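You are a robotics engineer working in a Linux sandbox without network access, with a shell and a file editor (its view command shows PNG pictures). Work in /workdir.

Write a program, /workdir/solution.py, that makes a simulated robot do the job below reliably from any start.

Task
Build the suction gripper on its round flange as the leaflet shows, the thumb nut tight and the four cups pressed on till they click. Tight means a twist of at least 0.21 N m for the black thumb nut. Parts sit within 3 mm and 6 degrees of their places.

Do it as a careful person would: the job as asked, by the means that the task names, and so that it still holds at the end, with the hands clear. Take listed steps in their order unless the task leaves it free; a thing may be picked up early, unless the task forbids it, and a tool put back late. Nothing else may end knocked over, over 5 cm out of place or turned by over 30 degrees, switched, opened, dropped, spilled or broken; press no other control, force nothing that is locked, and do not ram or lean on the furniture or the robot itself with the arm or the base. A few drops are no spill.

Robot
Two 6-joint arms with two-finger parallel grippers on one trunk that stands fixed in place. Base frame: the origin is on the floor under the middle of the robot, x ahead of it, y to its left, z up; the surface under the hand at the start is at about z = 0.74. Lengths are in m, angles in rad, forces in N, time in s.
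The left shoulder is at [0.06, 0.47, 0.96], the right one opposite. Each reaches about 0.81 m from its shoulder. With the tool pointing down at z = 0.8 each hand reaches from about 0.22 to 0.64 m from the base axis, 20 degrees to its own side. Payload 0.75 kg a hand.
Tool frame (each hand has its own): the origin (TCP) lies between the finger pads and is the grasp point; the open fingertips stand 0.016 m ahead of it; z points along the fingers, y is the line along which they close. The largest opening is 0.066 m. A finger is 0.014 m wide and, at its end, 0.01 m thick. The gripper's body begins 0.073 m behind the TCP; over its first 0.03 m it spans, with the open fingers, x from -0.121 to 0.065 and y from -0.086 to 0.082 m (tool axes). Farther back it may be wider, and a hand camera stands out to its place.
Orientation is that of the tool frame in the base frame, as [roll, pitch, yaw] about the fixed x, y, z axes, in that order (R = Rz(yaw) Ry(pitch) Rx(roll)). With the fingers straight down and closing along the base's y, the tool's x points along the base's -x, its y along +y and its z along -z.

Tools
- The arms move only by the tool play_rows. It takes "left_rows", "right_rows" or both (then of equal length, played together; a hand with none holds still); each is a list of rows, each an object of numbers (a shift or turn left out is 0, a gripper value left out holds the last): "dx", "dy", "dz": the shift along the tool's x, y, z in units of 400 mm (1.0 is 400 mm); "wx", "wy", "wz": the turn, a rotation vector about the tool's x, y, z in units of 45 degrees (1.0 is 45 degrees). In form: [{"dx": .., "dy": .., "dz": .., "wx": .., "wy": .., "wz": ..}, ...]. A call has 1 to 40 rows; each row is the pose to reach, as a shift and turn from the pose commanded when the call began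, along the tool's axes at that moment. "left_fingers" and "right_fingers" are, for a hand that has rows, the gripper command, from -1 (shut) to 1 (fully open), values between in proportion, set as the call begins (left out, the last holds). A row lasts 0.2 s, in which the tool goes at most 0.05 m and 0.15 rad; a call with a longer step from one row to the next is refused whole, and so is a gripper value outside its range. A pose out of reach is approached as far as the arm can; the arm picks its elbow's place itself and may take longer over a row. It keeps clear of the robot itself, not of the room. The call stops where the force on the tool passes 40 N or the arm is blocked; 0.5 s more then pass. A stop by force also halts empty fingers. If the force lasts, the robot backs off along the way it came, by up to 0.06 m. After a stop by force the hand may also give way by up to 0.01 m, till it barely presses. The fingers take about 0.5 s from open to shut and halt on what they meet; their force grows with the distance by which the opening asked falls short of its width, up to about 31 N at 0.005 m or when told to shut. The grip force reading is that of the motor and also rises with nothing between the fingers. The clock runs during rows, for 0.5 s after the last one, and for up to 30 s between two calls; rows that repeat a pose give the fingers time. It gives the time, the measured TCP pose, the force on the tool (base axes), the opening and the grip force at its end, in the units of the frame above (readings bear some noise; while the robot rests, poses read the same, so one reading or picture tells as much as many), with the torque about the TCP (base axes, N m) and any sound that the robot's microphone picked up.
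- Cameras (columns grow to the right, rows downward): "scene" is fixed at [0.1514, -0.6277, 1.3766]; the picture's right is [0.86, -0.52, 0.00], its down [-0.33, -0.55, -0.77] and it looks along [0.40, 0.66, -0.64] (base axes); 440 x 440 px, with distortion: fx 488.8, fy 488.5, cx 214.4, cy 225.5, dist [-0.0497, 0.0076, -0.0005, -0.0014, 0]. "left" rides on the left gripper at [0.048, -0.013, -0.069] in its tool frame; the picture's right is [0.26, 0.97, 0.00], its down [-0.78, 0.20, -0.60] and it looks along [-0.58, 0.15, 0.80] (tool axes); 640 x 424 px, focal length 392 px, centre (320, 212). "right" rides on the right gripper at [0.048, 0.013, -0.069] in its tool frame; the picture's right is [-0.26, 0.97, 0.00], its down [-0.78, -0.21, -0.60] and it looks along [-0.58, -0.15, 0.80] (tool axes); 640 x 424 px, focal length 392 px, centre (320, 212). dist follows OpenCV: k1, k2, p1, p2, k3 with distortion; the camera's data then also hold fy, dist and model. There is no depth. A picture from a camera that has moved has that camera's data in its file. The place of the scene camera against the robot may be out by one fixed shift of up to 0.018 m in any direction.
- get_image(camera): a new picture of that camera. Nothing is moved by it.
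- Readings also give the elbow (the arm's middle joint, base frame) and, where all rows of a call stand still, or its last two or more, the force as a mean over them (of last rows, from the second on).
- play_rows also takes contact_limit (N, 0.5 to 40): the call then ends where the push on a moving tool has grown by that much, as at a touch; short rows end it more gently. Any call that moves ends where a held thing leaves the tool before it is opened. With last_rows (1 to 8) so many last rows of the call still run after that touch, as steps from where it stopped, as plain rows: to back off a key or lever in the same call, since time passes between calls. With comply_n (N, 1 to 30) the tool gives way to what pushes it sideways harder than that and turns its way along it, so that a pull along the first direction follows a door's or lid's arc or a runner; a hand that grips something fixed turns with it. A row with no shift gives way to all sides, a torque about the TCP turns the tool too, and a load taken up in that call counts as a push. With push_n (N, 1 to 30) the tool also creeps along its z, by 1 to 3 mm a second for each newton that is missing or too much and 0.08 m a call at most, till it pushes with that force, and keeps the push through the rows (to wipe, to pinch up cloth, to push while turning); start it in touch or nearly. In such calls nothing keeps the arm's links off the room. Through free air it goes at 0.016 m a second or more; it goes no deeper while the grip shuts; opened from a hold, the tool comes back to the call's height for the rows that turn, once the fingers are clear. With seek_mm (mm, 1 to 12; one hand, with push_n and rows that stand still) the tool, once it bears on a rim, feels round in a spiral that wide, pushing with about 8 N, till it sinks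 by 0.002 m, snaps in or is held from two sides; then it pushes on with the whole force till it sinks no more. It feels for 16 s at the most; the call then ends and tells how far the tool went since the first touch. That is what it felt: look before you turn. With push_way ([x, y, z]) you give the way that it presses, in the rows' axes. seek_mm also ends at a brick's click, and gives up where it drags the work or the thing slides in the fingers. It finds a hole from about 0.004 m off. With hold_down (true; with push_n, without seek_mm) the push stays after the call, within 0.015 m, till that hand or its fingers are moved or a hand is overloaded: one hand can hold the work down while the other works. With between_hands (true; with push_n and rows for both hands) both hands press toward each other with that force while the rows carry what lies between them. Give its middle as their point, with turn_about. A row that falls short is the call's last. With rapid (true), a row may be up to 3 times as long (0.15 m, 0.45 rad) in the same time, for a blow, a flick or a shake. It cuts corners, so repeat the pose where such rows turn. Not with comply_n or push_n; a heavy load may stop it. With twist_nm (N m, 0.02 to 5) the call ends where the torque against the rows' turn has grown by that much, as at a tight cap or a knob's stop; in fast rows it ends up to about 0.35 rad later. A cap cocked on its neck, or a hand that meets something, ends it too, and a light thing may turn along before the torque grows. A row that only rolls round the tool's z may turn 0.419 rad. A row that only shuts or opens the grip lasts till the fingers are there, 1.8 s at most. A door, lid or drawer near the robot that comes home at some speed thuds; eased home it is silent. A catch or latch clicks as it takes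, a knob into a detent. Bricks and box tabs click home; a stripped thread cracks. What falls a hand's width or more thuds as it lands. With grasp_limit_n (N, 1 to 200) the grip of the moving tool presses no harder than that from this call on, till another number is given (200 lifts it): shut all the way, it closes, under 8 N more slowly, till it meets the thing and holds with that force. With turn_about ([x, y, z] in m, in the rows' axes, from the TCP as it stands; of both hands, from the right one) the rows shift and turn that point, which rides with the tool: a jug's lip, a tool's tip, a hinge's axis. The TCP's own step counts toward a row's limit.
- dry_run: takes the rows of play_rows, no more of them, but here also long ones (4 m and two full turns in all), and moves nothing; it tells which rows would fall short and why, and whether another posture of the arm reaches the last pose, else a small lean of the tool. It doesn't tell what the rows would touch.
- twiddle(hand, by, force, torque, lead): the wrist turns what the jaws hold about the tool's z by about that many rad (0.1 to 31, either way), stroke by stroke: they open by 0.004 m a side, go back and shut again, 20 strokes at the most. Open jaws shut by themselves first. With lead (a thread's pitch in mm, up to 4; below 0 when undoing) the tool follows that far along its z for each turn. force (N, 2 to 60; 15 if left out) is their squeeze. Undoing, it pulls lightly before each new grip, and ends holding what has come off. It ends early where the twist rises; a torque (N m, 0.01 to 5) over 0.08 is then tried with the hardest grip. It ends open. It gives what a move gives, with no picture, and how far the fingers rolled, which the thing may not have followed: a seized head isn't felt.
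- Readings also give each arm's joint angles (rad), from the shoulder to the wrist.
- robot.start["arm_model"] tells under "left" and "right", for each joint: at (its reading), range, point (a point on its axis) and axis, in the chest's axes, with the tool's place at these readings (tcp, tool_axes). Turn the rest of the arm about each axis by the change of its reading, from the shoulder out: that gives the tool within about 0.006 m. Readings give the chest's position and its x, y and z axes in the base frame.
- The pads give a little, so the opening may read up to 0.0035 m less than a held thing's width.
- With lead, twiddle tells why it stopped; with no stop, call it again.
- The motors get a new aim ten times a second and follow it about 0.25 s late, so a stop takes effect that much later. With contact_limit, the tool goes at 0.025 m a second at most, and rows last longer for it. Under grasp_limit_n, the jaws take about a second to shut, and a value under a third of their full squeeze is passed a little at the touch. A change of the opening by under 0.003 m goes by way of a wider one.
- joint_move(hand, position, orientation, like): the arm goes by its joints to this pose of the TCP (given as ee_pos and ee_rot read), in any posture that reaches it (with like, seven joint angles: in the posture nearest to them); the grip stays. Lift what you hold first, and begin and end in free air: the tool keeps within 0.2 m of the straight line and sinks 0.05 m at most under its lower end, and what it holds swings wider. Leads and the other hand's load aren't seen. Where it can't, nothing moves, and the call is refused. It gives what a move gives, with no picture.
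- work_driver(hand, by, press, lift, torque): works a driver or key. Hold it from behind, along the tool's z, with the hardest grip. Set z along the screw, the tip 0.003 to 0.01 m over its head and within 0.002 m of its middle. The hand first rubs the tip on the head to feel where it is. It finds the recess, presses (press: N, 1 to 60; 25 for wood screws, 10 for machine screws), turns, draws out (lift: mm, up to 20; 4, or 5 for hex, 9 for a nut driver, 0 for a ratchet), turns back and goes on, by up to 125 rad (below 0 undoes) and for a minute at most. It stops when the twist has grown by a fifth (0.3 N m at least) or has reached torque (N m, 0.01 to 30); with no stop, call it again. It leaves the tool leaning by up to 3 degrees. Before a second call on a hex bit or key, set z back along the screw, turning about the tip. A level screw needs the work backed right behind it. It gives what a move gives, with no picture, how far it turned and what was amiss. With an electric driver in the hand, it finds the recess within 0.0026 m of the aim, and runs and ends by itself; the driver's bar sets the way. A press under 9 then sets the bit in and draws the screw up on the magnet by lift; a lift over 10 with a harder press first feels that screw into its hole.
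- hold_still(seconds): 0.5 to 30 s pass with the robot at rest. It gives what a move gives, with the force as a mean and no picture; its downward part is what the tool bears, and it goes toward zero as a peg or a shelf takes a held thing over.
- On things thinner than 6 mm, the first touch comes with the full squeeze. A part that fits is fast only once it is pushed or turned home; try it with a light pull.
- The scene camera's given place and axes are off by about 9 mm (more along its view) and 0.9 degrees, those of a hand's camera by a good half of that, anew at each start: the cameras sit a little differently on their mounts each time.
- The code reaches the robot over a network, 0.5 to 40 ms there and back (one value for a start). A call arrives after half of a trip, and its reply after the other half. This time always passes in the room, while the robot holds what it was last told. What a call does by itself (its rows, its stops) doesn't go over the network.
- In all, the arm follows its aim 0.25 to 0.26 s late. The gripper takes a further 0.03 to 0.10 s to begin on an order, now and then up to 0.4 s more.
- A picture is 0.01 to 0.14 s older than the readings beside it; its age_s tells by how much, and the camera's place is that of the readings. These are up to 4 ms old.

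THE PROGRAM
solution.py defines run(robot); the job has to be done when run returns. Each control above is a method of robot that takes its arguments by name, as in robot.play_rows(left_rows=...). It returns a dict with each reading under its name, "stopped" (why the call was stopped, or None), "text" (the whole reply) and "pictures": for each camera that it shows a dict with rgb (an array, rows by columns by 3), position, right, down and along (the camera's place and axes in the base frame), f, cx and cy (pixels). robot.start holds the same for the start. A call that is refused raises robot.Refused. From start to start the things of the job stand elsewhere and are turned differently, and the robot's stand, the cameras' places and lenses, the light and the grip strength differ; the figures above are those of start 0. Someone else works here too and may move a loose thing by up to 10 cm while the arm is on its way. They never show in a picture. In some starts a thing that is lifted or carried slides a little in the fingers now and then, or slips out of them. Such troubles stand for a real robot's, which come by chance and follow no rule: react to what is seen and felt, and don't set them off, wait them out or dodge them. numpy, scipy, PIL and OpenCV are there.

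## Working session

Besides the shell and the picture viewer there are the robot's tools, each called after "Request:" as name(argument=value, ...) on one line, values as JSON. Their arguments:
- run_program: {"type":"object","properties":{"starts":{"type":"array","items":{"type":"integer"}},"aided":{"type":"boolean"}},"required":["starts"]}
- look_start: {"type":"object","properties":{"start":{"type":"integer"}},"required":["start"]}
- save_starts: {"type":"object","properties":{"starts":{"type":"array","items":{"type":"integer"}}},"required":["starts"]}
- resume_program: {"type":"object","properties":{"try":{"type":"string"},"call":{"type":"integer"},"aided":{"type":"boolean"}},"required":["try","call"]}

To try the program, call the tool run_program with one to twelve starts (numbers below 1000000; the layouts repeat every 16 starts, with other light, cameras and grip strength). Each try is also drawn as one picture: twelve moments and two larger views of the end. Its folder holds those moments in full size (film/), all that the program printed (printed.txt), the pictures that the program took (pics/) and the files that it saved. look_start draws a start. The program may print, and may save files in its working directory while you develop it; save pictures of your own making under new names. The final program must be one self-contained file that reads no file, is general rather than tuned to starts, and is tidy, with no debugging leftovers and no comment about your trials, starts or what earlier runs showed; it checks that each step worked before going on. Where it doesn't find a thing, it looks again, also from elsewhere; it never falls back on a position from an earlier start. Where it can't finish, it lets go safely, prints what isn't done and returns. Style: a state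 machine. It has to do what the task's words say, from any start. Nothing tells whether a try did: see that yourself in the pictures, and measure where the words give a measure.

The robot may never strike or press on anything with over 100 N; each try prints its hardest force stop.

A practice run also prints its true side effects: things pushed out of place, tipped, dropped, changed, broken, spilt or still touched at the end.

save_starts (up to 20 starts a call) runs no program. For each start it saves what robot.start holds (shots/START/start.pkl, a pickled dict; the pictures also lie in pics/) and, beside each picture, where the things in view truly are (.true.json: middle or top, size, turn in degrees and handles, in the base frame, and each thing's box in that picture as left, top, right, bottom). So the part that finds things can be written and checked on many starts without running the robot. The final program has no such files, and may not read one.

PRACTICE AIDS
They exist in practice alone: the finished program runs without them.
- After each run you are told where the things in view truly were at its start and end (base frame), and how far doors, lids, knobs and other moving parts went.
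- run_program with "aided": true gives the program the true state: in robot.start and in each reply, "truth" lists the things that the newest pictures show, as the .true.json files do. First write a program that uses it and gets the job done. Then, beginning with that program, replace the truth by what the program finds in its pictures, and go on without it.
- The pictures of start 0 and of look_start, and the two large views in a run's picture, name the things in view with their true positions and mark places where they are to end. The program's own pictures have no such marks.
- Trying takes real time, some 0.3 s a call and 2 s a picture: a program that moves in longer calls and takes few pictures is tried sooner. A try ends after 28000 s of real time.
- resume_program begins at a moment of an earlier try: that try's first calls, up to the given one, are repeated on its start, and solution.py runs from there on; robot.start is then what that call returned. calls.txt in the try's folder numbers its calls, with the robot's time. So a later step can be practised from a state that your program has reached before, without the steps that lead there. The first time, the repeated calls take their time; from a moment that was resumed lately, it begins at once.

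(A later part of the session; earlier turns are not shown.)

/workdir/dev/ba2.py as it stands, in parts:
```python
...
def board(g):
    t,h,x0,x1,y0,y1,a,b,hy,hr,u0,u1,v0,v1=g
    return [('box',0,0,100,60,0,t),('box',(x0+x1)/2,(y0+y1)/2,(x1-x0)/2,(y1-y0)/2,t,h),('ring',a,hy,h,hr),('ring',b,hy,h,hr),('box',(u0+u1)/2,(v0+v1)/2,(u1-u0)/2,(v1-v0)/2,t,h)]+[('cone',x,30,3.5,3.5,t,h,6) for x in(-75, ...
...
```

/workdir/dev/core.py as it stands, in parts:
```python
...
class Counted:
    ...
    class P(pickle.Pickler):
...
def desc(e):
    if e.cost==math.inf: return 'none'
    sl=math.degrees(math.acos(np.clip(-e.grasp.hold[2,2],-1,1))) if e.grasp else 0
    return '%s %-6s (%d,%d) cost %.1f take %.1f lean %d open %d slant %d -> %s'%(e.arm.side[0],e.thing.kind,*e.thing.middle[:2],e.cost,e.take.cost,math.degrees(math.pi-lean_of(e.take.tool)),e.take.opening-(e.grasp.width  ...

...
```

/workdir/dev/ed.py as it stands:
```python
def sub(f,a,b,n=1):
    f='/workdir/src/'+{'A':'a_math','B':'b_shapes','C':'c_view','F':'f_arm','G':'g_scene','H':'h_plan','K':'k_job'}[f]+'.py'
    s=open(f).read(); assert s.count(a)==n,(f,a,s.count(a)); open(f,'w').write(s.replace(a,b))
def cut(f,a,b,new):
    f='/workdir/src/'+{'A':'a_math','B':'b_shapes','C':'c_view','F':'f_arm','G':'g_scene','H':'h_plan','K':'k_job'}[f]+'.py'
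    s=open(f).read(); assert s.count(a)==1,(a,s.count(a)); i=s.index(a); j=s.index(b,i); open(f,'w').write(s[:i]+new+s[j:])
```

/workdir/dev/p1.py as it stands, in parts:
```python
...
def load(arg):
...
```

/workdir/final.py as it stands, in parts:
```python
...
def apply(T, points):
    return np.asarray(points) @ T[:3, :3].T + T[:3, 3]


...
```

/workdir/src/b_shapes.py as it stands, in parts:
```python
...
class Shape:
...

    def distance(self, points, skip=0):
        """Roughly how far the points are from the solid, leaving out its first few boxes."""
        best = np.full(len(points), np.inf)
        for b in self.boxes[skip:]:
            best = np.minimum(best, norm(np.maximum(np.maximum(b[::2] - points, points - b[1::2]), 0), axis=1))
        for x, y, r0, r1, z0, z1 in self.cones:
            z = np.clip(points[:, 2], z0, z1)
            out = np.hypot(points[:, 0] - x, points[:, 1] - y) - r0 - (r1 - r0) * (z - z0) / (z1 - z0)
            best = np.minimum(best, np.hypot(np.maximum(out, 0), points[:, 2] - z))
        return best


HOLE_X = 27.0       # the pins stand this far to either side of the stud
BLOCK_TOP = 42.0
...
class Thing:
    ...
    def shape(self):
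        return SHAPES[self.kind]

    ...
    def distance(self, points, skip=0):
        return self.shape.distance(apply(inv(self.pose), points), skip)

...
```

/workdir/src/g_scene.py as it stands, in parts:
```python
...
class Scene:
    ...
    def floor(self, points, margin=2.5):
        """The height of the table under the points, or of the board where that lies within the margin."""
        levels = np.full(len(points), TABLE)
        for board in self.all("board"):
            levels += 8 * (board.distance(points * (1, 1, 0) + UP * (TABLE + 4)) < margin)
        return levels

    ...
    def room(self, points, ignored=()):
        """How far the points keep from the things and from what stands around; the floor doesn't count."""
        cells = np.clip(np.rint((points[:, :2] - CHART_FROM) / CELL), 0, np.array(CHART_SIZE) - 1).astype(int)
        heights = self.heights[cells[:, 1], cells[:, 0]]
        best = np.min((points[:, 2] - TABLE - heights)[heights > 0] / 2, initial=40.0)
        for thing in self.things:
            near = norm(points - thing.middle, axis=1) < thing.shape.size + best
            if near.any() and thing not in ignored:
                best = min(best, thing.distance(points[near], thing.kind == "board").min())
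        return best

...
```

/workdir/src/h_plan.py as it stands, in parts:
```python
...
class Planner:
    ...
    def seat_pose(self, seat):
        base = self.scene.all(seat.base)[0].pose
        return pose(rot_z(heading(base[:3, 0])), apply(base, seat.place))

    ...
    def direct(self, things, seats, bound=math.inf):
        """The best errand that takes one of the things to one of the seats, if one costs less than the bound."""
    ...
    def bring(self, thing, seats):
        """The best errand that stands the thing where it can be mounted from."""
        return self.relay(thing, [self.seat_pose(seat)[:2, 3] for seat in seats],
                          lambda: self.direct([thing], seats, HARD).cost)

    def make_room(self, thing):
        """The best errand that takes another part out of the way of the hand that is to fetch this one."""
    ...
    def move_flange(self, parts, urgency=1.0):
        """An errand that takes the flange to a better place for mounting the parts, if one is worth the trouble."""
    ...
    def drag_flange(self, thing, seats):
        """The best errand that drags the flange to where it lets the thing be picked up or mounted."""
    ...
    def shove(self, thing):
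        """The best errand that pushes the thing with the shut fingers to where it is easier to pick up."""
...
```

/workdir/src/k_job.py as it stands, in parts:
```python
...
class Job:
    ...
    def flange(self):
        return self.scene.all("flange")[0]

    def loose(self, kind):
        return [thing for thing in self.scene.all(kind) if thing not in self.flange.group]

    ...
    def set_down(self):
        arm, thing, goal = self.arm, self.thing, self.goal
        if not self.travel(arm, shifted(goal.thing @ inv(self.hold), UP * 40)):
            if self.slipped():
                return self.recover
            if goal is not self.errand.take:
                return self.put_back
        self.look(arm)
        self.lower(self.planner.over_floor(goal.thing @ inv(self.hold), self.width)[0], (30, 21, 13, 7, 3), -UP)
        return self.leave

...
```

```bash
kill -- -$(cat /tmp/bash_jobs.1000/bb5eb47418b3/pid); cat /tmp/bash_jobs.1000/bb5eb47418b3/stdout | tail -5; cd /workdir/dev; export OMP_NUM_THREADS=1 OPENBLAS_NUM_THREADS=1; cat > p3.py <<'E'
from p1 import *
import cProfile,pstats
J=load(sys.argv[1]); kind=sys.argv[2]; P=J.planner
for s in J.seats:
    if s.kind==kind: break
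    if not s.part: t=J.loose(s.kind)[0]; s.part=t; t.put(P.seat_pose(s)); J.flange.riders.append(t)
t=J.loose(kind)[0]; seats=[s for s in J.seats if s.kind==kind and not s.part]
for name,f in dict(direct=lambda:P.direct([t],seats),bring=lambda:P.bring(t,seats),room=lambda:P.make_room(t),shove=lambda:P.shove(t),move=lambda:P.move_flange([t],HARD),drag=lambda:P.drag_flange(t,seats)).items():
    if name in sys.argv[3:] or len(sys.argv)==3:
        t0=time.time(); e=f(); print(name,desc(e),'%.1fs'%(time.time()-t0),flush=True)
E
timeout 250 python3 p3.py t1 gasket;  timeout 100 python3 -m cProfile -s tottime p3.py 024_start62:17 cup | head -32 | cut -c1-130
```

```text
    so far none | other l cup    (311,162) cost 12.7 take 2.9 lean 0 open 0 slant 0 -> shove [-10. -39.   0.]
    so far l cup    (311,162) cost 19.7 take 2.9 lean 0 open 0 slant 0 -> shove [-10. -39.   0.] | other none
    so far l cup    (311,162) cost 19.7 take 2.9 lean 0 open 0 slant 0 -> shove [-10. -39.   0.] | other l flange (373,185) cost 1.3 take 0.2 lean 0 open 16 slant 0 -> drag [60.  0.  0.]
   cup l flange (373,185) cost 8.3 take 0.2 lean 0 open 16 slant 0 -> drag [60.  0.  0.] 48s
   cup l cup    (311,162) cost 5.8 take 4.0 lean 39 open 16 slant 29 -> seat 0s
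direct l gasket (534,171) cost 1.5 take 1.3 lean 7 open 16 slant 7 -> seat 0.2s
bring l gasket (534,171) cost 3.0 take 1.3 lean 7 open 16 slant 7 -> [295.   0.] 0 2.5s
room none 0.8s
shove none 0.2s
move none 5.4s
drag l flange (350,138) cost 1.9 take 0.1 lean 0 open 16 slant 0 -> drag [ 0. 30.  0.] 9.1s
direct none 0.6s
bring none 1.4s
room none 5.0s
shove l cup    (311,162) cost 12.7 take 2.9 lean 0 open 0 slant 0 -> shove [-10. -39.   0.] 29.2s
move none 5.3s
drag l flange (373,185) cost 1.3 take 0.2 lean 0 open 16 slant 0 -> drag [60.  0.  0.] 9.6s
         8763100 function calls (8753425 primitive calls) in 51.515 seconds

   Ordered by: internal time

   ncalls  tottime  percall  cumtime  percall filename:lineno(function)
    59561   15.952    0.000   22.045    0.000 b_shapes.py:83(distance)
   311452    5.319    0.000    5.319    0.000 {method 'reduce' of 'numpy.ufunc' objects}
     5171    3.961    0.001   21.333    0.004 g_scene.py:142(room)
   169923    2.880    0.000    2.936    0.000 a_math.py:64(apply)
   216312    2.505    0.000    7.600    0.000 _linalg.py:2623(norm)
   319699    2.137    0.000    2.137    0.000 _methods.py:98(_clip)
   114570    1.416    0.000    2.812    0.000 a_math.py:60(inv)
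   225469    1.246    0.000    1.714    0.000 _twodim_base_impl.py:176(eye)
    21172    1.040    0.000   12.025    0.001 g_scene.py:132(floor)
   225467    1.027    0.000    2.742    0.000 a_math.py:52(pose)
   319699    1.001    0.000    4.245    0.000 fromnumeric.py:2241(clip)
   154206    0.488    0.000    0.488    0.000 {built-in method numpy.array}
     9083    0.459    0.000    1.198    0.000 a_math.py:134(inverse)
    13166    0.454    0.000    0.599    0.000 _index_tricks_impl.py:344(__getitem__)
    80734    0.432    0.000    0.692    0.000 numeric.py:324(full)
   319699    0.428    0.000    3.244    0.000 fromnumeric.py:51(_wrapfunc)
    21090    0.416    0.000    0.562    0.000 b_shapes.py:207(both_fingers)
     2306    0.414    0.000   33.542    0.015 h_plan.py:220(stance)
    50195    0.396    0.000    0.396    0.000 h_plan.py:102(wrist_of)
     5056    0.395    0.000   25.076    0.005 h_plan.py:211(crowding)
    16022    0.362    0.000   11.157    0.001 h_plan.py:205(over_floor)
```

```bash
cd /workdir/dev; export OMP_NUM_THREADS=1 OPENBLAS_NUM_THREADS=1; python3 - <<'E'
from ed import *
cut('B','    def distance(self, points, skip=0):\n        """Roughly','HOLE_X =','''    def distance(self, points, skip=0):
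        """Roughly how far the points are from the solid, leaving out its first few boxes."""
        p = np.ascontiguousarray(points.T)
        low, high = self.boxes[skip:, ::2, None], self.boxes[skip:, 1::2, None]
        to_boxes = (np.maximum(np.maximum(low - p, p - high), 0) ** 2).sum(1)
        x, y, r0, r1, z0, z1 = self.cones.T[:, :, None]
        z = np.minimum(np.maximum(p[2], z0), z1)
        out = np.sqrt((p[0] - x) ** 2 + (p[1] - y) ** 2) - r0 - (r1 - r0) / (z1 - z0) * (z - z0)
        return np.sqrt(np.vstack([to_boxes, np.maximum(out, 0) ** 2 + (p[2] - z) ** 2]).min(0))


''')
sub('G','''            levels += 8 * (board.distance(points * (1, 1, 0) + UP * (TABLE + 4)) < margin)
''','''            x, y = np.abs(apply(inv(board.pose), points)[:, :2].T)
            levels += 8 * ((x < 100 + margin) & (y < 60 + margin))
''')
sub('G','''initial=40.0)
        for thing in self.things:
            near = norm(points - thing.middle, axis=1) < thing.shape.size + best
            if near.any() and thing not in ignored:
                best = min(best, thing.distance(points[near], thing.kind == "board").min())
''','''initial=20.0)
        things = [thing for thing in self.things if thing not in ignored]
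        middles = np.array([thing.middle for thing in things]).reshape(-1, 3)
        apart = (points ** 2).sum(1) - 2 * middles @ points.T + (middles ** 2).sum(1)[:, None]
        for thing, middle, squares in zip(things, middles, apart):
            near = squares < (thing.shape.size + best) ** 2
            if not thing.tipped:
                near &= points[:, 2] < middle[2] + thing.shape.height / 2 + best
            if best > 0 and near.any():
                best = min(best, thing.distance(points[near], thing.kind == "board").min())
''')
sub('K','''        arm, thing, goal = self.arm, self.thing, self.goal
        if not self.travel''','''        arm, goal = self.arm, self.goal
        if not self.travel''')
E
timeout 100 python3 p3.py 024_start62:17 cup;  V=1 timeout 150 python3 -u p1.py t1
```

```text
direct none 0.2s
bring none 0.6s
room none 2.5s
shove l cup    (311,162) cost 12.7 take 2.9 lean 0 open 0 slant 0 -> shove [-10. -39.   0.] 14.8s
move none 1.8s
drag l flange (373,185) cost 1.3 take 0.2 lean 0 open 16 slant 0 -> drag [60.  0.  0.] 4.9s
== t1
    so far r washer (372,-191) cost 10.2 take 1.8 lean 22 open 16 slant 22 -> seat | other r washer (372,-191) cost 1.2 take 0.1 lean 0 open 16 slant 0 -> [305.   0.] 0
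   washer r washer (372,-191) cost 2.2 take 0.1 lean 0 open 16 slant 0 -> [305.   0.] 0 2s
   cup l cup    (540,31) cost 5.1 take 3.3 lean 29 open 16 slant 29 -> seat 0s
   cup r cup    (563,-147) cost 5.3 take 2.1 lean 29 open 16 slant 29 -> seat 0s
```

```bash
cd /workdir/dev; export OMP_NUM_THREADS=1 OPENBLAS_NUM_THREADS=1; (V=1 timeout 200 python3 -u p1.py t3 > /tmp/o1 & V=1 timeout 200 python3 -u p1.py t11 > /tmp/o2; wait); cut -c1-200 /tmp/o1 /tmp/o2; (timeout 200 python3 -u p1.py 1 19 > /tmp/o1 & timeout 200 python3 -u p1.py 27 > /tmp/o2; wait); cut -c1-200 /tmp/o1 /tmp/o2
```

```text
== t3
   pin r flange (404,1) cost 4.5 take 1.7 lean 14 open 16 slant 14 -> [295.  10.] 0 11s
    so far none | other l gasket (338,144) cost 2.6 take 0.1 lean 0 open 16 slant 0 -> [335. 260.] 0
   gasket l gasket (338,144) cost 3.6 take 0.1 lean 0 open 16 slant 0 -> [335. 260.] 0 2s
    so far l cup    (541,1) cost 7.4 take 4.5 lean 37 open 16 slant 37 -> seat | other r cup    (541,1) cost 7.9 take 4.6 lean 37 open 16 slant 37 -> [ 365. -120.] 0
   cup l cup    (541,1) cost 7.4 take 4.5 lean 37 open 16 slant 37 -> seat 3s
== t11
   pin l flange (239,49) cost 5.8 take 0.1 lean 0 open 15 slant 0 -> [285.  10.] 0 3s
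    so far none | other none
    so far none | other none
    so far none | other none
    so far none | other none
    so far none | other l flange (285,10) cost 20.6 take 0.2 lean 0 open 16 slant 0 -> drag [ 0. 30.  0.]
   gasket l flange (285,10) cost 33.6 take 0.2 lean 0 open 16 slant 0 -> drag [ 0. 30.  0.] 31s
    so far none | other none
    so far none | other none
    so far none | other none
    so far none | other none
    so far none | other l flange (285,40) cost 20.4 take 0.1 lean 0 open 16 slant 0 -> drag [ 0. 30.  0.]
   gasket l flange (285,40) cost 39.4 take 0.1 lean 0 open 16 slant 0 -> drag [ 0. 30.  0.] 24s
    so far none | other none
    so far none | other none
    so far none | other none
    so far none | other none
    so far none | other l flange (285,70) cost 20.4 take 0.1 lean 0 open 16 slant 0 -> drag [15. 26.  0.]
   gasket l flange (285,70) cost 45.4 take 0.1 lean 0 open 16 slant 0 -> drag [15. 26.  0.] 33s
    so far none | other none
    so far none | other none
    so far none | other none
    so far none | other none
    so far none | other l flange (300,95) cost 20.4 take 0.1 lean 0 open 16 slant 0 -> drag [26. 15.  0.]
   gasket l flange (300,95) cost 51.4 take 0.1 lean 0 open 16 slant 0 -> drag [26. 15.  0.] 30s
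    so far none | other none
    so far none | other none
    so far none | other none
    so far none | other l flange (325,110) cost 0.4 take 0.1 lean 0 open 16 slant 0 -> [295.  70.] 0
    so far l flange (325,110) cost 37.4 take 0.1 lean 0 open 16 slant 0 -> [295.  70.] 0 | other l flange (325,110) cost 20.4 take 0.1 lean 0 open 16 slant 0 -> drag [-30.   0.   0.]
   gasket l flange (325,110) cost 37.4 take 0.1 lean 0 open 16 slant 0 -> [295.  70.] 0 22s
    so far none | other none
    so far none | other none
    so far none | other none
    so far none | other none
    so far none | other l flange (295,70) cost 20.4 take 0.1 lean 0 open 16 slant 0 -> drag [15. 26.  0.]
   gasket l flange (295,70) cost 63.4 take 0.1 lean 0 open 16 slant 0 -> drag [15. 26.  0.] 37s
    so far none | other none
    so far none | other none
== 1
   pin r pin    (424,-237) cost 2.2 take 0.1 lean 0 open 16 slant 0 -> [305.   0.] 0 4s
   washer r washer (371,-192) cost 2.2 take 0.1 lean 0 open 16 slant 0 -> [305.   0.] 0 3s
   cup l cup    (541,28) cost 5.6 take 3.8 lean 30 open 16 slant 29 -> seat 0s
   cup r cup    (562,-149) cost 4.4 take 1.2 lean 15 open 16 slant 14 -> [305.   0.] 0 2s
== 19
   pin l flange (399,3) cost 10.7 take 1.7 lean 15 open 16 slant 14 -> [365.  40.] 0 9s
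   gasket l gasket (332,147) cost 7.4 take 3.2 lean 21 open 16 slant 0 -> [355. 250.] 0 1s
   cup r cup    (536,4) cost 8.2 take 5.2 lean 37 open 16 slant 37 -> seat 2s
== 27
   pin l flange (232,49) cost 6.3 take 0.1 lean 0 open 15 slant 0 -> [275.  10.] 0 3s
   gasket l gasket (261,209) cost 13.3 take 3.7 lean 0 open 0 slant 0 -> shove [40.  0.  0.] 15s
```

```bash
cd /workdir && ls && wc -l src/*.py && python3 dev/build.py
```

```text
dev
final.py
pics
runs
shots
show.py
solution.py
src
src_021
src_023
src_024
start0
   150 src/a_math.py
   210 src/b_shapes.py
   254 src/c_view.py
   262 src/f_arm.py
   422 src/g_scene.py
   483 src/h_plan.py
   638 src/k_job.py
  2419 total
unused: []
undefined: set()
2379 lines
```

```bash
cd /workdir && cat src/h_plan.py
```

```text
# ---------------------------------------------------------------- grasps and where they fit


def patch(x0, x1, y0, y1, z, spacing):
    xs, ys = (np.linspace(a, b, 2 + int((b - a) / spacing)) for a, b in ((x0, x1), (y0, y1)))
    return np.array([(x, y, z) for x in xs for y in ys])


FINGER_POINTS = np.vstack([
    patch(np.interp(z, (-58, 16.2), (-28.4, -1.6)), np.interp(z, (-58, 16.2), (23, 8.3)),
          np.interp(z, (-58, 16.2), (7.4, 0)), np.interp(z, (-58, 16.2), (34.7, 2)), z, 4 + (16 - z) / 6)
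    for z in (16.2, 12, 7, 1, -6, -14, -24, -35, -46, -58)])
BODY_POINTS = np.vstack([patch(-121, 65, -86, 86, -73, 16), outline(-121, 65, -86, 86, -103, 25)[:, :3],
                         patch(28, 66, -36, 36, -57, 14)] + [ring(0, 0, z, 55, 25)[:, :3] for z in (-150, -200, -240)])
FARTHEST_WRIST = 594.0
LEAST_ROOM = 1.5
SHOVE = 40.0
STANDOFF = 30.0     # how much farther off than before a grasp the hand looks before a shove
LIFTS_WITHIN = 535.0        # the leverage up to which a shoulder can raise the flange
FLANGE_WEIGHT = 5.2
EASY, HARD = 7.0, 20.0      # costs: of an errand that needs no second thought, and of one that is a last resort


def hand_points(opening):
    return np.vstack([*both_fingers(FINGER_POINTS, opening), BODY_POINTS])


@dataclass(eq=False)
class Grasp:
    hold: np.ndarray    # the thing's pose in the tool frame
    spot: tuple         # the point of it that is between the pads
    width: float
    cost: float         # what speaks against it
    exact: bool         # whether the thing can be mounted in this grasp
    give: float         # by how much the fingers may stop short

    def fits(self, opening):
        return -3.5 < opening - self.width < 1.5


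def grasps(spot, pad, width, slants, steepest, cost=0.0, turn=0.0, give=2.0):
    """Grasps with a spot of the thing at the pad point, the hand slanting by these angles about its closing line."""
    found = []
    for slant in slants:
        R = rot_z(turn) @ rot_y(deg(slant)) @ DOWN
        found.append(Grasp(inv(pose(R, spot - R @ pad)), spot, width, cost, abs(slant) <= steepest, give))
    return found


SLANTS = np.arange(-60, 61, 7.5)
GRASPS = {
    "pin": grasps((0, 0, 20.5), (3.3, 0, 13.7), 7.8, SLANTS, 53, give=3.2)
    + grasps((0, 0, 15), (3.3, 0, 13.7), 7.8, (-90, -70, 70, 90), -1, 1.0),
    "gasket": [grasp for x in (0, -14, 14, -29, 29) for grasp in
               grasps((x, 0, 1.5), (3.3, 0, 15.5), 33.6, SLANTS[2:-2], 23 - abs(x), abs(x) / 15, give=3.0)],
    "frame": [grasp for x in (0, -18, 18) for grasp in
              grasps((x, 0, 6), (3.3, 0, 13), 31.8, SLANTS[2:-2], 15 - abs(x), abs(x) / 12)]
    + [grasp for y in (-36, -28, 28, 36) for grasp in
       grasps((55, y, 6), (3.3, 0, 13), 19.8, SLANTS[2:-2], -1, abs(y) / 10, deg(90))],
    "washer": grasps((0, 0, 1.5), (3.3, 0, 15.5), 24, SLANTS, 23, give=3.0),
    "nut": grasps((0, 0, 7.5), (3, 0, 12), 31.6, SLANTS, 30)
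    + grasps((0, 0, 9), (3, 0, 12), 31.6, np.r_[120:241:7.5], -1, 1.0),
    "cup": grasps((0, 0, 27), (2, 0, -1), 31, SLANTS, 38, give=5.0)
    + grasps((0, 0, 6), (3.3, 0, 13), 16.7, np.r_[120:241:7.5], -1, 1.0),
    "flange": grasps((0, 0, 28), (2, 0, 6), 39.8, SLANTS[2:-2], -1)
    + [grasp for turn in range(0, 180, 30) for z in (62, 69) for grasp in
       grasps((0, 0, z), (3.3, 0, 11), 7.4, SLANTS[2:-2:2], -1, z / 15, deg(turn))],
}
BY_THE_NUT = [grasp for turn in range(0, 180, 30) for grasp in
              grasps((0, 0, 70), (3, 0, 12), 31.6, SLANTS[4:-4:2], -1, 0.0, deg(turn))]
SCREWING = grasps((0, 0, 10), (0, 0, 12), 31.6, [0], 0)[0]      # the nut is on the axis that the hand rolls about
BOTH_WAYS_UP = ("pin", "gasket", "washer")
ON_ITS_SIDE = {"pin": deg(90), "nut": deg(90), "cup": deg(100)}     # how far a thing is tilted to be laid down
ALL_ROUND = np.arange(0, 2 * math.pi, deg(15))
UPRIGHT = [rot_z(turn) for turn in ALL_ROUND]


def spins(kind):
    """The turns about its own axis that leave a thing looking the same."""
    return (0, math.pi) if SHAPES[kind].period else ALL_ROUND


def flipped(kind):
    return pose(rot_y(math.pi), 2 * SHAPES[kind].middle)


def likenesses(thing):
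    """All poses in which the thing would look as it does."""
    T = thing.pose
    if not thing.shape.period:
        T = T @ pose(rot_z(math.atan2(T[2, 1], T[2, 0])))   # one of the spins is to have a level y
    ways = [T, T @ flipped(thing.kind)] if thing.kind in BOTH_WAYS_UP else [T]
    return [way @ pose(rot_z(spin)) for way in ways if len(ways) == 1 or way[2, 2] > -0.3 for spin in spins(thing.kind)]


def backed(T, distance):
    return shifted(T, -distance * T[:3, 2])


def wrist_of(arm, T):
    return T[:3, 3] - WRIST_TO_TCP * T[:3, 2] - SHOULDER[arm.side] - arm.errors[:3]


def strain(arm, T):
    """What speaks against a pose of the hand: its lean, a stretched arm, joints near their limits."""
    lean, reach = math.pi - lean_of(T), norm(wrist_of(arm, T))
    if lean > deg(56) or reach > FARTHEST_WRIST:
        return math.inf
    slack = arm.slack(T)
    if slack < 0.1:
        return math.inf
    return (lean / deg(22)) ** 2 + (max(reach - 530, 0) / 25) ** 2 + 4 * max(0.6 - slack, 0) ** 2


def drawn_in(arm, T, reach, farthest_x=math.inf):
    """The pose, brought nearer to the shoulder till the wrist is within that reach."""
    T = shifted(T, (min(farthest_x - T[0, 3], 0), 0, 0))
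    while norm(wrist_of(arm, T)) > reach and norm(wrist_of(arm, T)[:2]) > 100:
        T = shifted(T, -3 * unit(wrist_of(arm, T) * (1, 1, 0)))
    return T


def leverage(arm, T):
    """A measure of the torque that the hand and its load put on the shoulder."""
    return 0.7 * norm(wrist_of(arm, T)[:2]) + 0.3 * reach_of(arm, T[:2, 3])


def reach_of(arm, xy):
    return norm(xy - SHOULDER[arm.side][:2], axis=-1)


@dataclass
class Stance:
    """Poses of the hand and the thing, how far the fingers are to open there, and what speaks against it."""
    cost: float = math.inf
    tool: np.ndarray = None
    thing: np.ndarray = None
    opening: float = 0.0


@dataclass(eq=False)
class Seat:
    """Where a part belongs on the flange or the frame."""
    kind: str
    base: str
    place: tuple
    entry: float        # how far above its seat the part meets the hole, stud or barb
    enough: float       # how near to its seat it has to be brought before it is let go
    rests: float = 2.5  # and how near it has to lie afterwards
    part: Thing = None
    fast: bool = False  # whether the part is done with: seated, clicked on or tightened


def leaflet():
    return ([Seat("pin", "flange", (x, 0, 28), 14, 7) for x in (-HOLE_X, HOLE_X)]
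            + [Seat("gasket", "flange", (0, 0, 42), 32, 8), Seat("frame", "flange", (0, 0, 46), 28, 5),
               Seat("washer", "flange", (0, 0, 58), 16, 9), Seat("nut", "flange", (0, 0, 62), 12, 9.5, 10.5)]
            + [Seat("cup", "frame", (x, y, 25.2), 11, 4, 7) for x, y in BARBS])


@dataclass
class Errand:
    """A thing to be taken to its seat or to a spot on the table, or only dragged; without a grasp it is shoved."""
    cost: float = math.inf
    arm: Arm = None
    thing: Thing = None
    grasp: Grasp = None
    take: Stance = None
    seat: Seat = None
    spot: np.ndarray = None
    attitudes: list = None      # the rotations that the thing may be given there
    left: np.ndarray = None     # and its pose as planned
    shift: np.ndarray = None    # by which it is dragged or shoved


def cheapest(options):
    return min(options, key=lambda option: option.cost)


@contextmanager
def supposing(thing, T):
    """Puts the thing at that pose for a while, in thought."""
    start = thing.pose
    thing.put(T)
    yield
    thing.put(start)


class Planner:
    """Finds errands, and poses for them that are in reach and keep clear of everything."""

    def __init__(self, scene):
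        self.scene = scene
        self.arms = list(scene.arms.values())
        self.tried = []     # poses of the hand that were of no avail

    def seat_pose(self, seat):
        base = self.scene.all(seat.base)[0].pose
        return pose(rot_z(heading(base[:3, 0])), apply(base, seat.place))

    # stances

    def over_floor(self, T, opening):
        """The pose, drawn back as far as it takes to keep the fingertips off the floor; and how far that is."""
        points = apply(T, np.vstack(both_fingers(FINGER_POINTS, opening)))
        short = max((self.scene.floor(points) + 0.7 - points[:, 2]).max(), 0) / -T[2, 2]
        return backed(T, short), short

    def crowding(self, T, opening, ignored=()):
        """What speaks against the hand being at T and backing away from there."""
        points = apply(T, hand_points(opening))
        body = points[-len(BODY_POINTS):]
        room = min(self.scene.room(np.vstack([points - back * T[:3, 2] for back in (0, 25, 55)]), ignored),
                   (body[:, 2] - self.scene.floor(body)).min() - 4)
        again = sum(norm(T[:3, 3] - old[:3, 3]) < 12 and norm(gap(T, old)[3:]) < 0.3 for old in self.tried)
        return math.inf if room < LEAST_ROOM else max(9 - room, 0) ** 2 / 10 + 5 * again

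    def stance(self, arm, grasp, poses, bound, ignored=(), clear_by=0.0):
        """The best way to hold a thing in one of these poses, if one costs less than the bound."""
        best, tools = Stance(bound), [T @ inv(grasp.hold) for T in poses]
        for cost, k in sorted((strain(arm, T), k) for k, T in enumerate(tools)):
            for spare, back in ((16, 0), (10, 0), (6, 0), (10, 1.2)):
                if cost >= best.cost:
                    break
                opening = min(grasp.width + spare, WIDEST)
                T, short = self.over_floor(backed(tools[k], back), opening)
                short += back
                if short <= grasp.give:
                    crowding = self.crowding(shifted(T, UP * clear_by), opening, ignored)
                    best = cheapest([best, Stance(cost + short / 3 + back + crowding, T, poses[k], opening)])
        return best if best.tool is not None else Stance()

    def taking(self, arm, thing, grasp, bound=math.inf):
        return self.stance(arm, grasp, likenesses(thing), bound)

    def mounting(self, arm, thing, grasp, seat, bound=math.inf):
        poses = [self.seat_pose(seat) @ pose(rot_z(spin)) for spin in spins(seat.kind)]
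        return self.stance(arm, grasp, poses, bound, thing.group, 7.0)

    def leaving(self, arm, thing, grasp, xy, rotations, bound=math.inf):
        return self.stance(arm, grasp, [resting(thing.kind, R, xy, TABLE) for R in rotations], bound, thing.group)

    def pressing(self, cup):
        """The errand that sets the shut fingertips on a cup."""
        top, errands = apply(cup.pose, UP * cup.shape.height), []
        for arm, lean, roll in product(self.arms, (0, 12, 24, 36), ALL_ROUND[::3]):
            R = arm.facing(top, deg(lean), roll)[:3, :3]
            T = pose(R, top - R @ TIP)
            errands.append(Errand(strain(arm, T) + self.crowding(T, 0, [cup]), arm, cup, None, Stance(0, T)))
        return cheapest(errands)

    def drags(self, thing, ways, farthest):
        """The shifts along those ways by which the thing can be dragged over the mat through free room."""
        shifts, skin = [np.zeros(3)], np.vstack([member.skin for member in thing.group])
        for way in ways:
            for shift in np.arange(10, farthest + 1, 5)[:, None] * way:
                if self.scene.room(skin + shift, thing.group) < 4 or self.scene.floor(skin + shift, 4).max() > TABLE:
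                    break
                shifts.append(shift)
        return np.array(shifts)

    def drag_in(self, arm, thing, T):
        """The shift that brings a heavy thing, held from T, as near to lifting reach as may be."""
        turns = np.radians([0, -20, 20, -40, 40, -60, 60]) if leverage(arm, T) > LIFTS_WITHIN else ()
        shifts = self.drags(thing, [rot_z(turn) @ -unit(wrist_of(arm, T) * (1, 1, 0)) for turn in turns], 70)
        return min(shifts, key=lambda shift: max(leverage(arm, shifted(T, shift)), LIFTS_WITHIN) + norm(shift) / 10)

    # errands

    def direct(self, things, seats, bound=math.inf):
        """The best errand that takes one of the things to one of the seats, if one costs less than the bound."""
        best = Errand(bound)
        for grasp in sorted((g for g in GRASPS[seats[0].kind] if g.exact), key=lambda g: g.hold[2, 2]):
            for arm in self.arms:
                takes = [self.taking(arm, thing, grasp, best.cost) for thing in things]
                take, thing = min(zip(takes, things), key=lambda pair: pair[0].cost)
                for seat in seats if take.cost < best.cost else ():
                    cost = take.cost + grasp.cost
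                    cost += self.mounting(arm, thing, grasp, seat, best.cost - cost).cost
                    best = cheapest([best, Errand(cost, arm, thing, grasp, take, seat)])
        return best

    def to_spots(self, thing, arm, spots, costs, choices=(UPRIGHT,)):
        """Errands that take the thing to a few of the best spots, each of which has its cost.

        There is one for each choice of the rotations that it may be given.
        """
        takes = [(self.taking(arm, thing, grasp), grasp) for grasp in GRASPS[thing.kind]]
        takes = [(take.cost + grasp.cost + self.heft(arm, thing, take), take, grasp) for take, grasp in takes]
        takes.sort(key=lambda entry: entry[0])
        costs = costs.copy()
        for _ in range(6):
            spot = spots[costs.argmin()]
            for rotations in choices:
                best = Errand()
                for cost, take, grasp in takes:
                    cost += costs.min()
                    if cost < best.cost:
                        leave = self.leaving(arm, thing, grasp, spot, rotations, best.cost - cost)
                        errand = Errand(cost + leave.cost, arm, thing, grasp, take, None, spot, rotations, leave.thing)
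                        best = cheapest([best, errand])
                yield best
            costs[norm(spots - spot, axis=1) < 35] = math.inf

    def heft(self, arm, thing, take):
        """What speaks against lifting the thing from that stance."""
        if thing.kind != "flange" or take.tool is None:
            return 0.0
        if any(rider.kind == "frame" for rider in thing.riders):
            return math.inf
        shift = self.drag_in(arm, thing, take.tool)
        beyond = leverage(arm, shifted(take.tool, shift)) - LIFTS_WITHIN
        return norm(shift) / 25 + max(beyond, 0) ** 2 / 40 if beyond < 25 else math.inf

    def ease(self, thing):
        """What it costs to pick the thing up at all; where it can't be, a figure that grows with its distance."""
        bound = HARD + max(min(reach_of(arm, thing.middle[:2]) for arm in self.arms) - 560, 0) / 5
        for grasp, arm in product(GRASPS[thing.kind], self.arms):
            bound = min(bound, grasp.cost + self.taking(arm, thing, grasp, bound - grasp.cost).cost)
        return bound

    def relay(self, thing, goals, onward):
        """The best errand that puts the thing down in the open, in reach of the arm that serves the goals.

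        Its cost includes what onward() tells with the thing there.
        """
        spots, room = self.free_spots(thing)
        near = {arm: reach_of(arm, np.array(goals)).min() for arm in self.arms}
        builders = [arm for arm in self.arms if near[arm] <= max(min(near.values()), 550)]
        costs = np.where(room > 8, np.maximum(45 - room, 0) ** 2 / 400, math.inf)
        costs += np.maximum(300 - spots[:, 0], 0) / 25
        costs += np.maximum(np.min([reach_of(arm, spots) for arm in builders], 0) - 520, 0) ** 2 / 2500
        costs += norm(spots - thing.middle[:2], axis=1) / 500
        costs += np.maximum(140 - norm(spots - self.scene.all("flange")[0].middle[:2], axis=1), 0) / 15
        choices = [UPRIGHT]
        if thing.kind in ON_ITS_SIDE and lean_of(thing.pose) > deg(50):
            choices += [[rot_z(turn + half) @ rot_y(sign * ON_ITS_SIDE[thing.kind]) for half in (0, math.pi)
                         for sign in (-1, 1)] for turn in ALL_ROUND[:12:3]]
        errands = [errand for arm in self.arms for errand in self.to_spots(
            thing, arm, spots, costs + np.maximum(reach_of(arm, spots) - 520, 0) ** 2 / 2500, choices)]
        best, upside_down = Errand(), lean_of(thing.pose) > deg(120)
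        for errand in sorted(errands, key=lambda errand: errand.cost)[:16]:
            if errand.cost < best.cost:
                with supposing(thing, errand.left):
                    cost = errand.cost + (8 if upside_down and errand.attitudes is not UPRIGHT else onward())
                best = cheapest([best, replace(errand, cost=cost)])
        return best

    def bring(self, thing, seats):
        """The best errand that stands the thing where it can be mounted from."""
        return self.relay(thing, [self.seat_pose(seat)[:2, 3] for seat in seats],
                          lambda: self.direct([thing], seats, HARD).cost)

    def make_room(self, thing):
        """The best errand that takes another part out of the way of the hand that is to fetch this one."""
        best, flange, now = Errand(), self.scene.all("flange")[0], self.ease(thing)
        for other in self.scene.things:
            loose = other.kind in GRASPS and other is not thing and other not in flange.riders
            if loose and norm(other.middle - thing.middle) < 170 + other.shape.radius:
                with supposing(other, shifted(other.pose, -1000 * UP)):
                    helps = self.ease(thing) < now - 4
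                if helps:
                    best = cheapest([best, self.relay(other, [flange.middle[:2]], lambda: self.ease(thing))])
        return best

    def as_site(self, spots):
        """What speaks against building at each of these spots."""
        reach = np.min([reach_of(arm, spots) for arm in self.arms], 0)
        return np.maximum(280 - spots[:, 0], 0) / 10 + np.maximum(reach - 500, 0) ** 2 / 600

    def move_flange(self, parts, urgency=1.0):
        """An errand that takes the flange to a better place for mounting the parts, if one is worth the trouble."""
        flange = self.scene.all("flange")[0]
        spots, room = self.free_spots(flange, flange.middle[:2])
        room += max(member.shape.radius for member in flange.group) - flange.shape.radius
        reaches = {arm: reach_of(arm, spots) for arm in self.arms}
        costs = self.as_site(spots) + np.maximum(45 - room, 0) ** 2 / 300 + norm(spots - spots[-1], axis=1) / 200
        for part in parts:
            fetcher = min(self.arms, key=lambda arm: reach_of(arm, part.middle[:2]))
            costs += np.clip((reaches[fetcher] - 530) / 60, 0, 1) * urgency * max((part.shape.radius / 25) ** 2, 0.8)
        worth = np.where((costs < costs[-1] - 2) & (room > 8), costs, math.inf)
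        return cheapest(errand for arm in self.arms for errand in
                        self.to_spots(flange, arm, spots, worth + np.maximum(reaches[arm] - 560, 0) ** 2 / 900))

    def drag_flange(self, thing, seats):
        """The best errand that drags the flange to where it lets the thing be picked up or mounted."""
        best, flange = Errand(), self.scene.all("flange")[0]
        holds = BY_THE_NUT if any(rider.kind == "nut" for rider in flange.riders) else GRASPS["flange"]
        takes = [(self.taking(arm, flange, grasp), arm, grasp) for arm, grasp in product(self.arms, holds)]
        take, arm, grasp = min(takes, key=lambda entry: entry[0].cost + entry[2].cost)
        shifts = self.drags(flange, [R[:, 0] for R in UPRIGHT[::2]] if take.tool is not None else [], 100)
        shifts = shifts[np.isin(np.rint(norm(shifts, axis=1)), (30, 60, 100))]
        costs = take.cost + self.as_site((flange.middle + shifts)[:, :2]) + norm(shifts, axis=1) / 100
        near = norm(thing.middle - flange.middle) < 170
        for cost, shift in sorted(zip(costs, shifts), key=lambda pair: pair[0]):
            T = shifted(take.tool, shift)
            cost += strain(arm, T) + self.crowding(T, take.opening, flange.group)
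            if cost < best.cost:
                with supposing(flange, shifted(flange.pose, shift)):
                    cost += self.ease(thing) if near else self.direct([thing], seats, HARD).cost
                best = cheapest([best, Errand(cost, arm, flange, grasp, take, shift=shift)])
        return best

    def shove(self, thing):
        """The best errand that pushes the thing with the shut fingers to where it is easier to pick up."""
        best, lies = Errand(), thing.pose[:3, :3]
        if self.ease(thing) < EASY:
            return best
        if thing.kind not in ("pin", "cup"):
            lies = turn_onto(lies[:, 2], UP * math.copysign(1, lies[2, 2])) @ lies
        for asides in ((0,), (-5, 5, -10, 10)):
            for way in (R[:, 0] for R in UPRIGHT):
                room = self.scene.room(np.vstack([thing.skin + way * k * SHOVE for k in (0.5, 0.75, 1)]), thing.group)
                errand = self.behind(thing, way, asides, best.cost) if room > (2 if asides == (0,) else 0) else Errand()
                if errand.cost < best.cost:
                    end = (thing.middle + way * (SHOVE - 6))[:2]
                    with supposing(thing, resting(thing.kind, lies, end, self.scene.level(end))):
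                        onward = self.ease(thing)
                    best = cheapest([best, replace(errand, cost=errand.cost + onward + max(20 - room, 0) / 3)])
            if best.arm:
                break
        return best

    def behind(self, thing, way, asides, bound):
        """The best shove of the thing along that way, if one costs less than the bound."""
        best, fingers = Errand(bound), np.vstack(both_fingers(FINGER_POINTS, 0))
        bottom, top = thing.skin[:, 2].min(), thing.skin[:, 2].max()
        heights = [height for height in (0, 10, 17, 27) if bottom + height < top - 2]
        for arm, lean, roll, height, aside in product(self.arms, (0, 15, 30, 38, 45), ALL_ROUND[::3], heights, asides):
            R = arm.facing(thing.middle, deg(lean), roll)[:3, :3]
            start = pose(R, np.r_[thing.middle[:2], bottom + height] + aside * np.cross(UP, way) - R @ TIP)
            start, cost = self.over_floor(start, 0)[0], height / 10
            if cost + strain(arm, start) > best.cost or thing.distance(apply(start, fingers) + UP).min() > 0:
                continue
            while thing.distance(apply(start, fingers)).min() < 6:
                start = shifted(start, -2 * way)
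            for T in (shifted(start, way * k * SHOVE) for k in (0, 0.5, 1)):
                if cost < best.cost:
                    cost += (strain(arm, T) + self.crowding(T, 0, thing.group) + self.over_floor(T, 0)[1] ** 2) / 3
            if cost < best.cost:
                cost += self.crowding(backed(start, STANDOFF + 25), WIDEST) / 3
            best = cheapest([best, Errand(cost, arm, thing, None, Stance(cost, start), shift=way * SHOVE)])
        return best if best.arm else Errand()

    # ways

    def way(self, arm, goal, clearance):
        """Poses that take the hand up, that far over what is on the table, and down to the goal."""
        start = arm.tool
        twist = gap(start, goal)
        if norm(twist[:2]) < 45 and norm(twist[3:]) < 0.3 and norm(twist[:2]) < 10 + abs(twist[2]):
            return [goal]
        line_of_flight = np.linspace(start[:2, 3], goal[:2, 3], 20)
        tops = [thing.skin[:, 2].max() for thing in self.scene.things
                if norm(line_of_flight - thing.middle[:2], axis=1).min() < thing.shape.radius + 150]
        cruise, reach = max(tops + [TABLE + 45]) + clearance, 540 if arm.load else 570
        ends = [shifted(T, UP * max(cruise - T[2, 3], 0)) for T in (start, goal)]
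        return [drawn_in(arm, ends[0], FARTHEST_WRIST), drawn_in(arm, ends[0], reach, 540),
                drawn_in(arm, ends[1], reach, 540), drawn_in(arm, ends[1], FARTHEST_WRIST), goal]

    def viewpoint(self, arm, target, roll, distance):
        """A pose from which the camera has the target just ahead of the fingers, as far as the arm allows."""
        poses = []
        for lean in (-15, 0, 15, 30):
            T = arm.facing(target, deg(lean), roll)
            T = shifted(T, target - apply(T @ arm.mount(), (0, -0.2 * distance, distance)))
            T[:3, 3] = np.clip(T[:3, 3], (260, -420, TABLE + 150), (540, 420, math.inf))
            poses.append(T)
        return drawn_in(arm, min(poses, key=lambda T: max(norm(wrist_of(arm, T)), 570)), 570)

    def free_spots(self, thing, *more):
        """Spots on the mat, and how far the thing would there be from the others."""
        spots = np.array([(x, y) for x in np.arange(265, 530, 10.0) for y in np.arange(-380, 381, 10.0)] + list(more))
        free = cv2.distanceTransform((self.scene.open & (self.scene.heights == 0)).astype(np.uint8), cv2.DIST_L2, 3)
        cells = np.rint((spots - CHART_FROM) / CELL).astype(int)
        room = free[cells[:, 1], cells[:, 0]] * CELL
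        for other in self.scene.things:
            if other not in thing.group:
                shadow = cv2.convexHull(other.skin[:, :2].astype(np.float32))
                room = np.minimum(room, [-cv2.pointPolygonTest(shadow, spot, True) for spot in spots.tolist()])
        return spots, room - max(member.shape.radius for member in thing.group)
```

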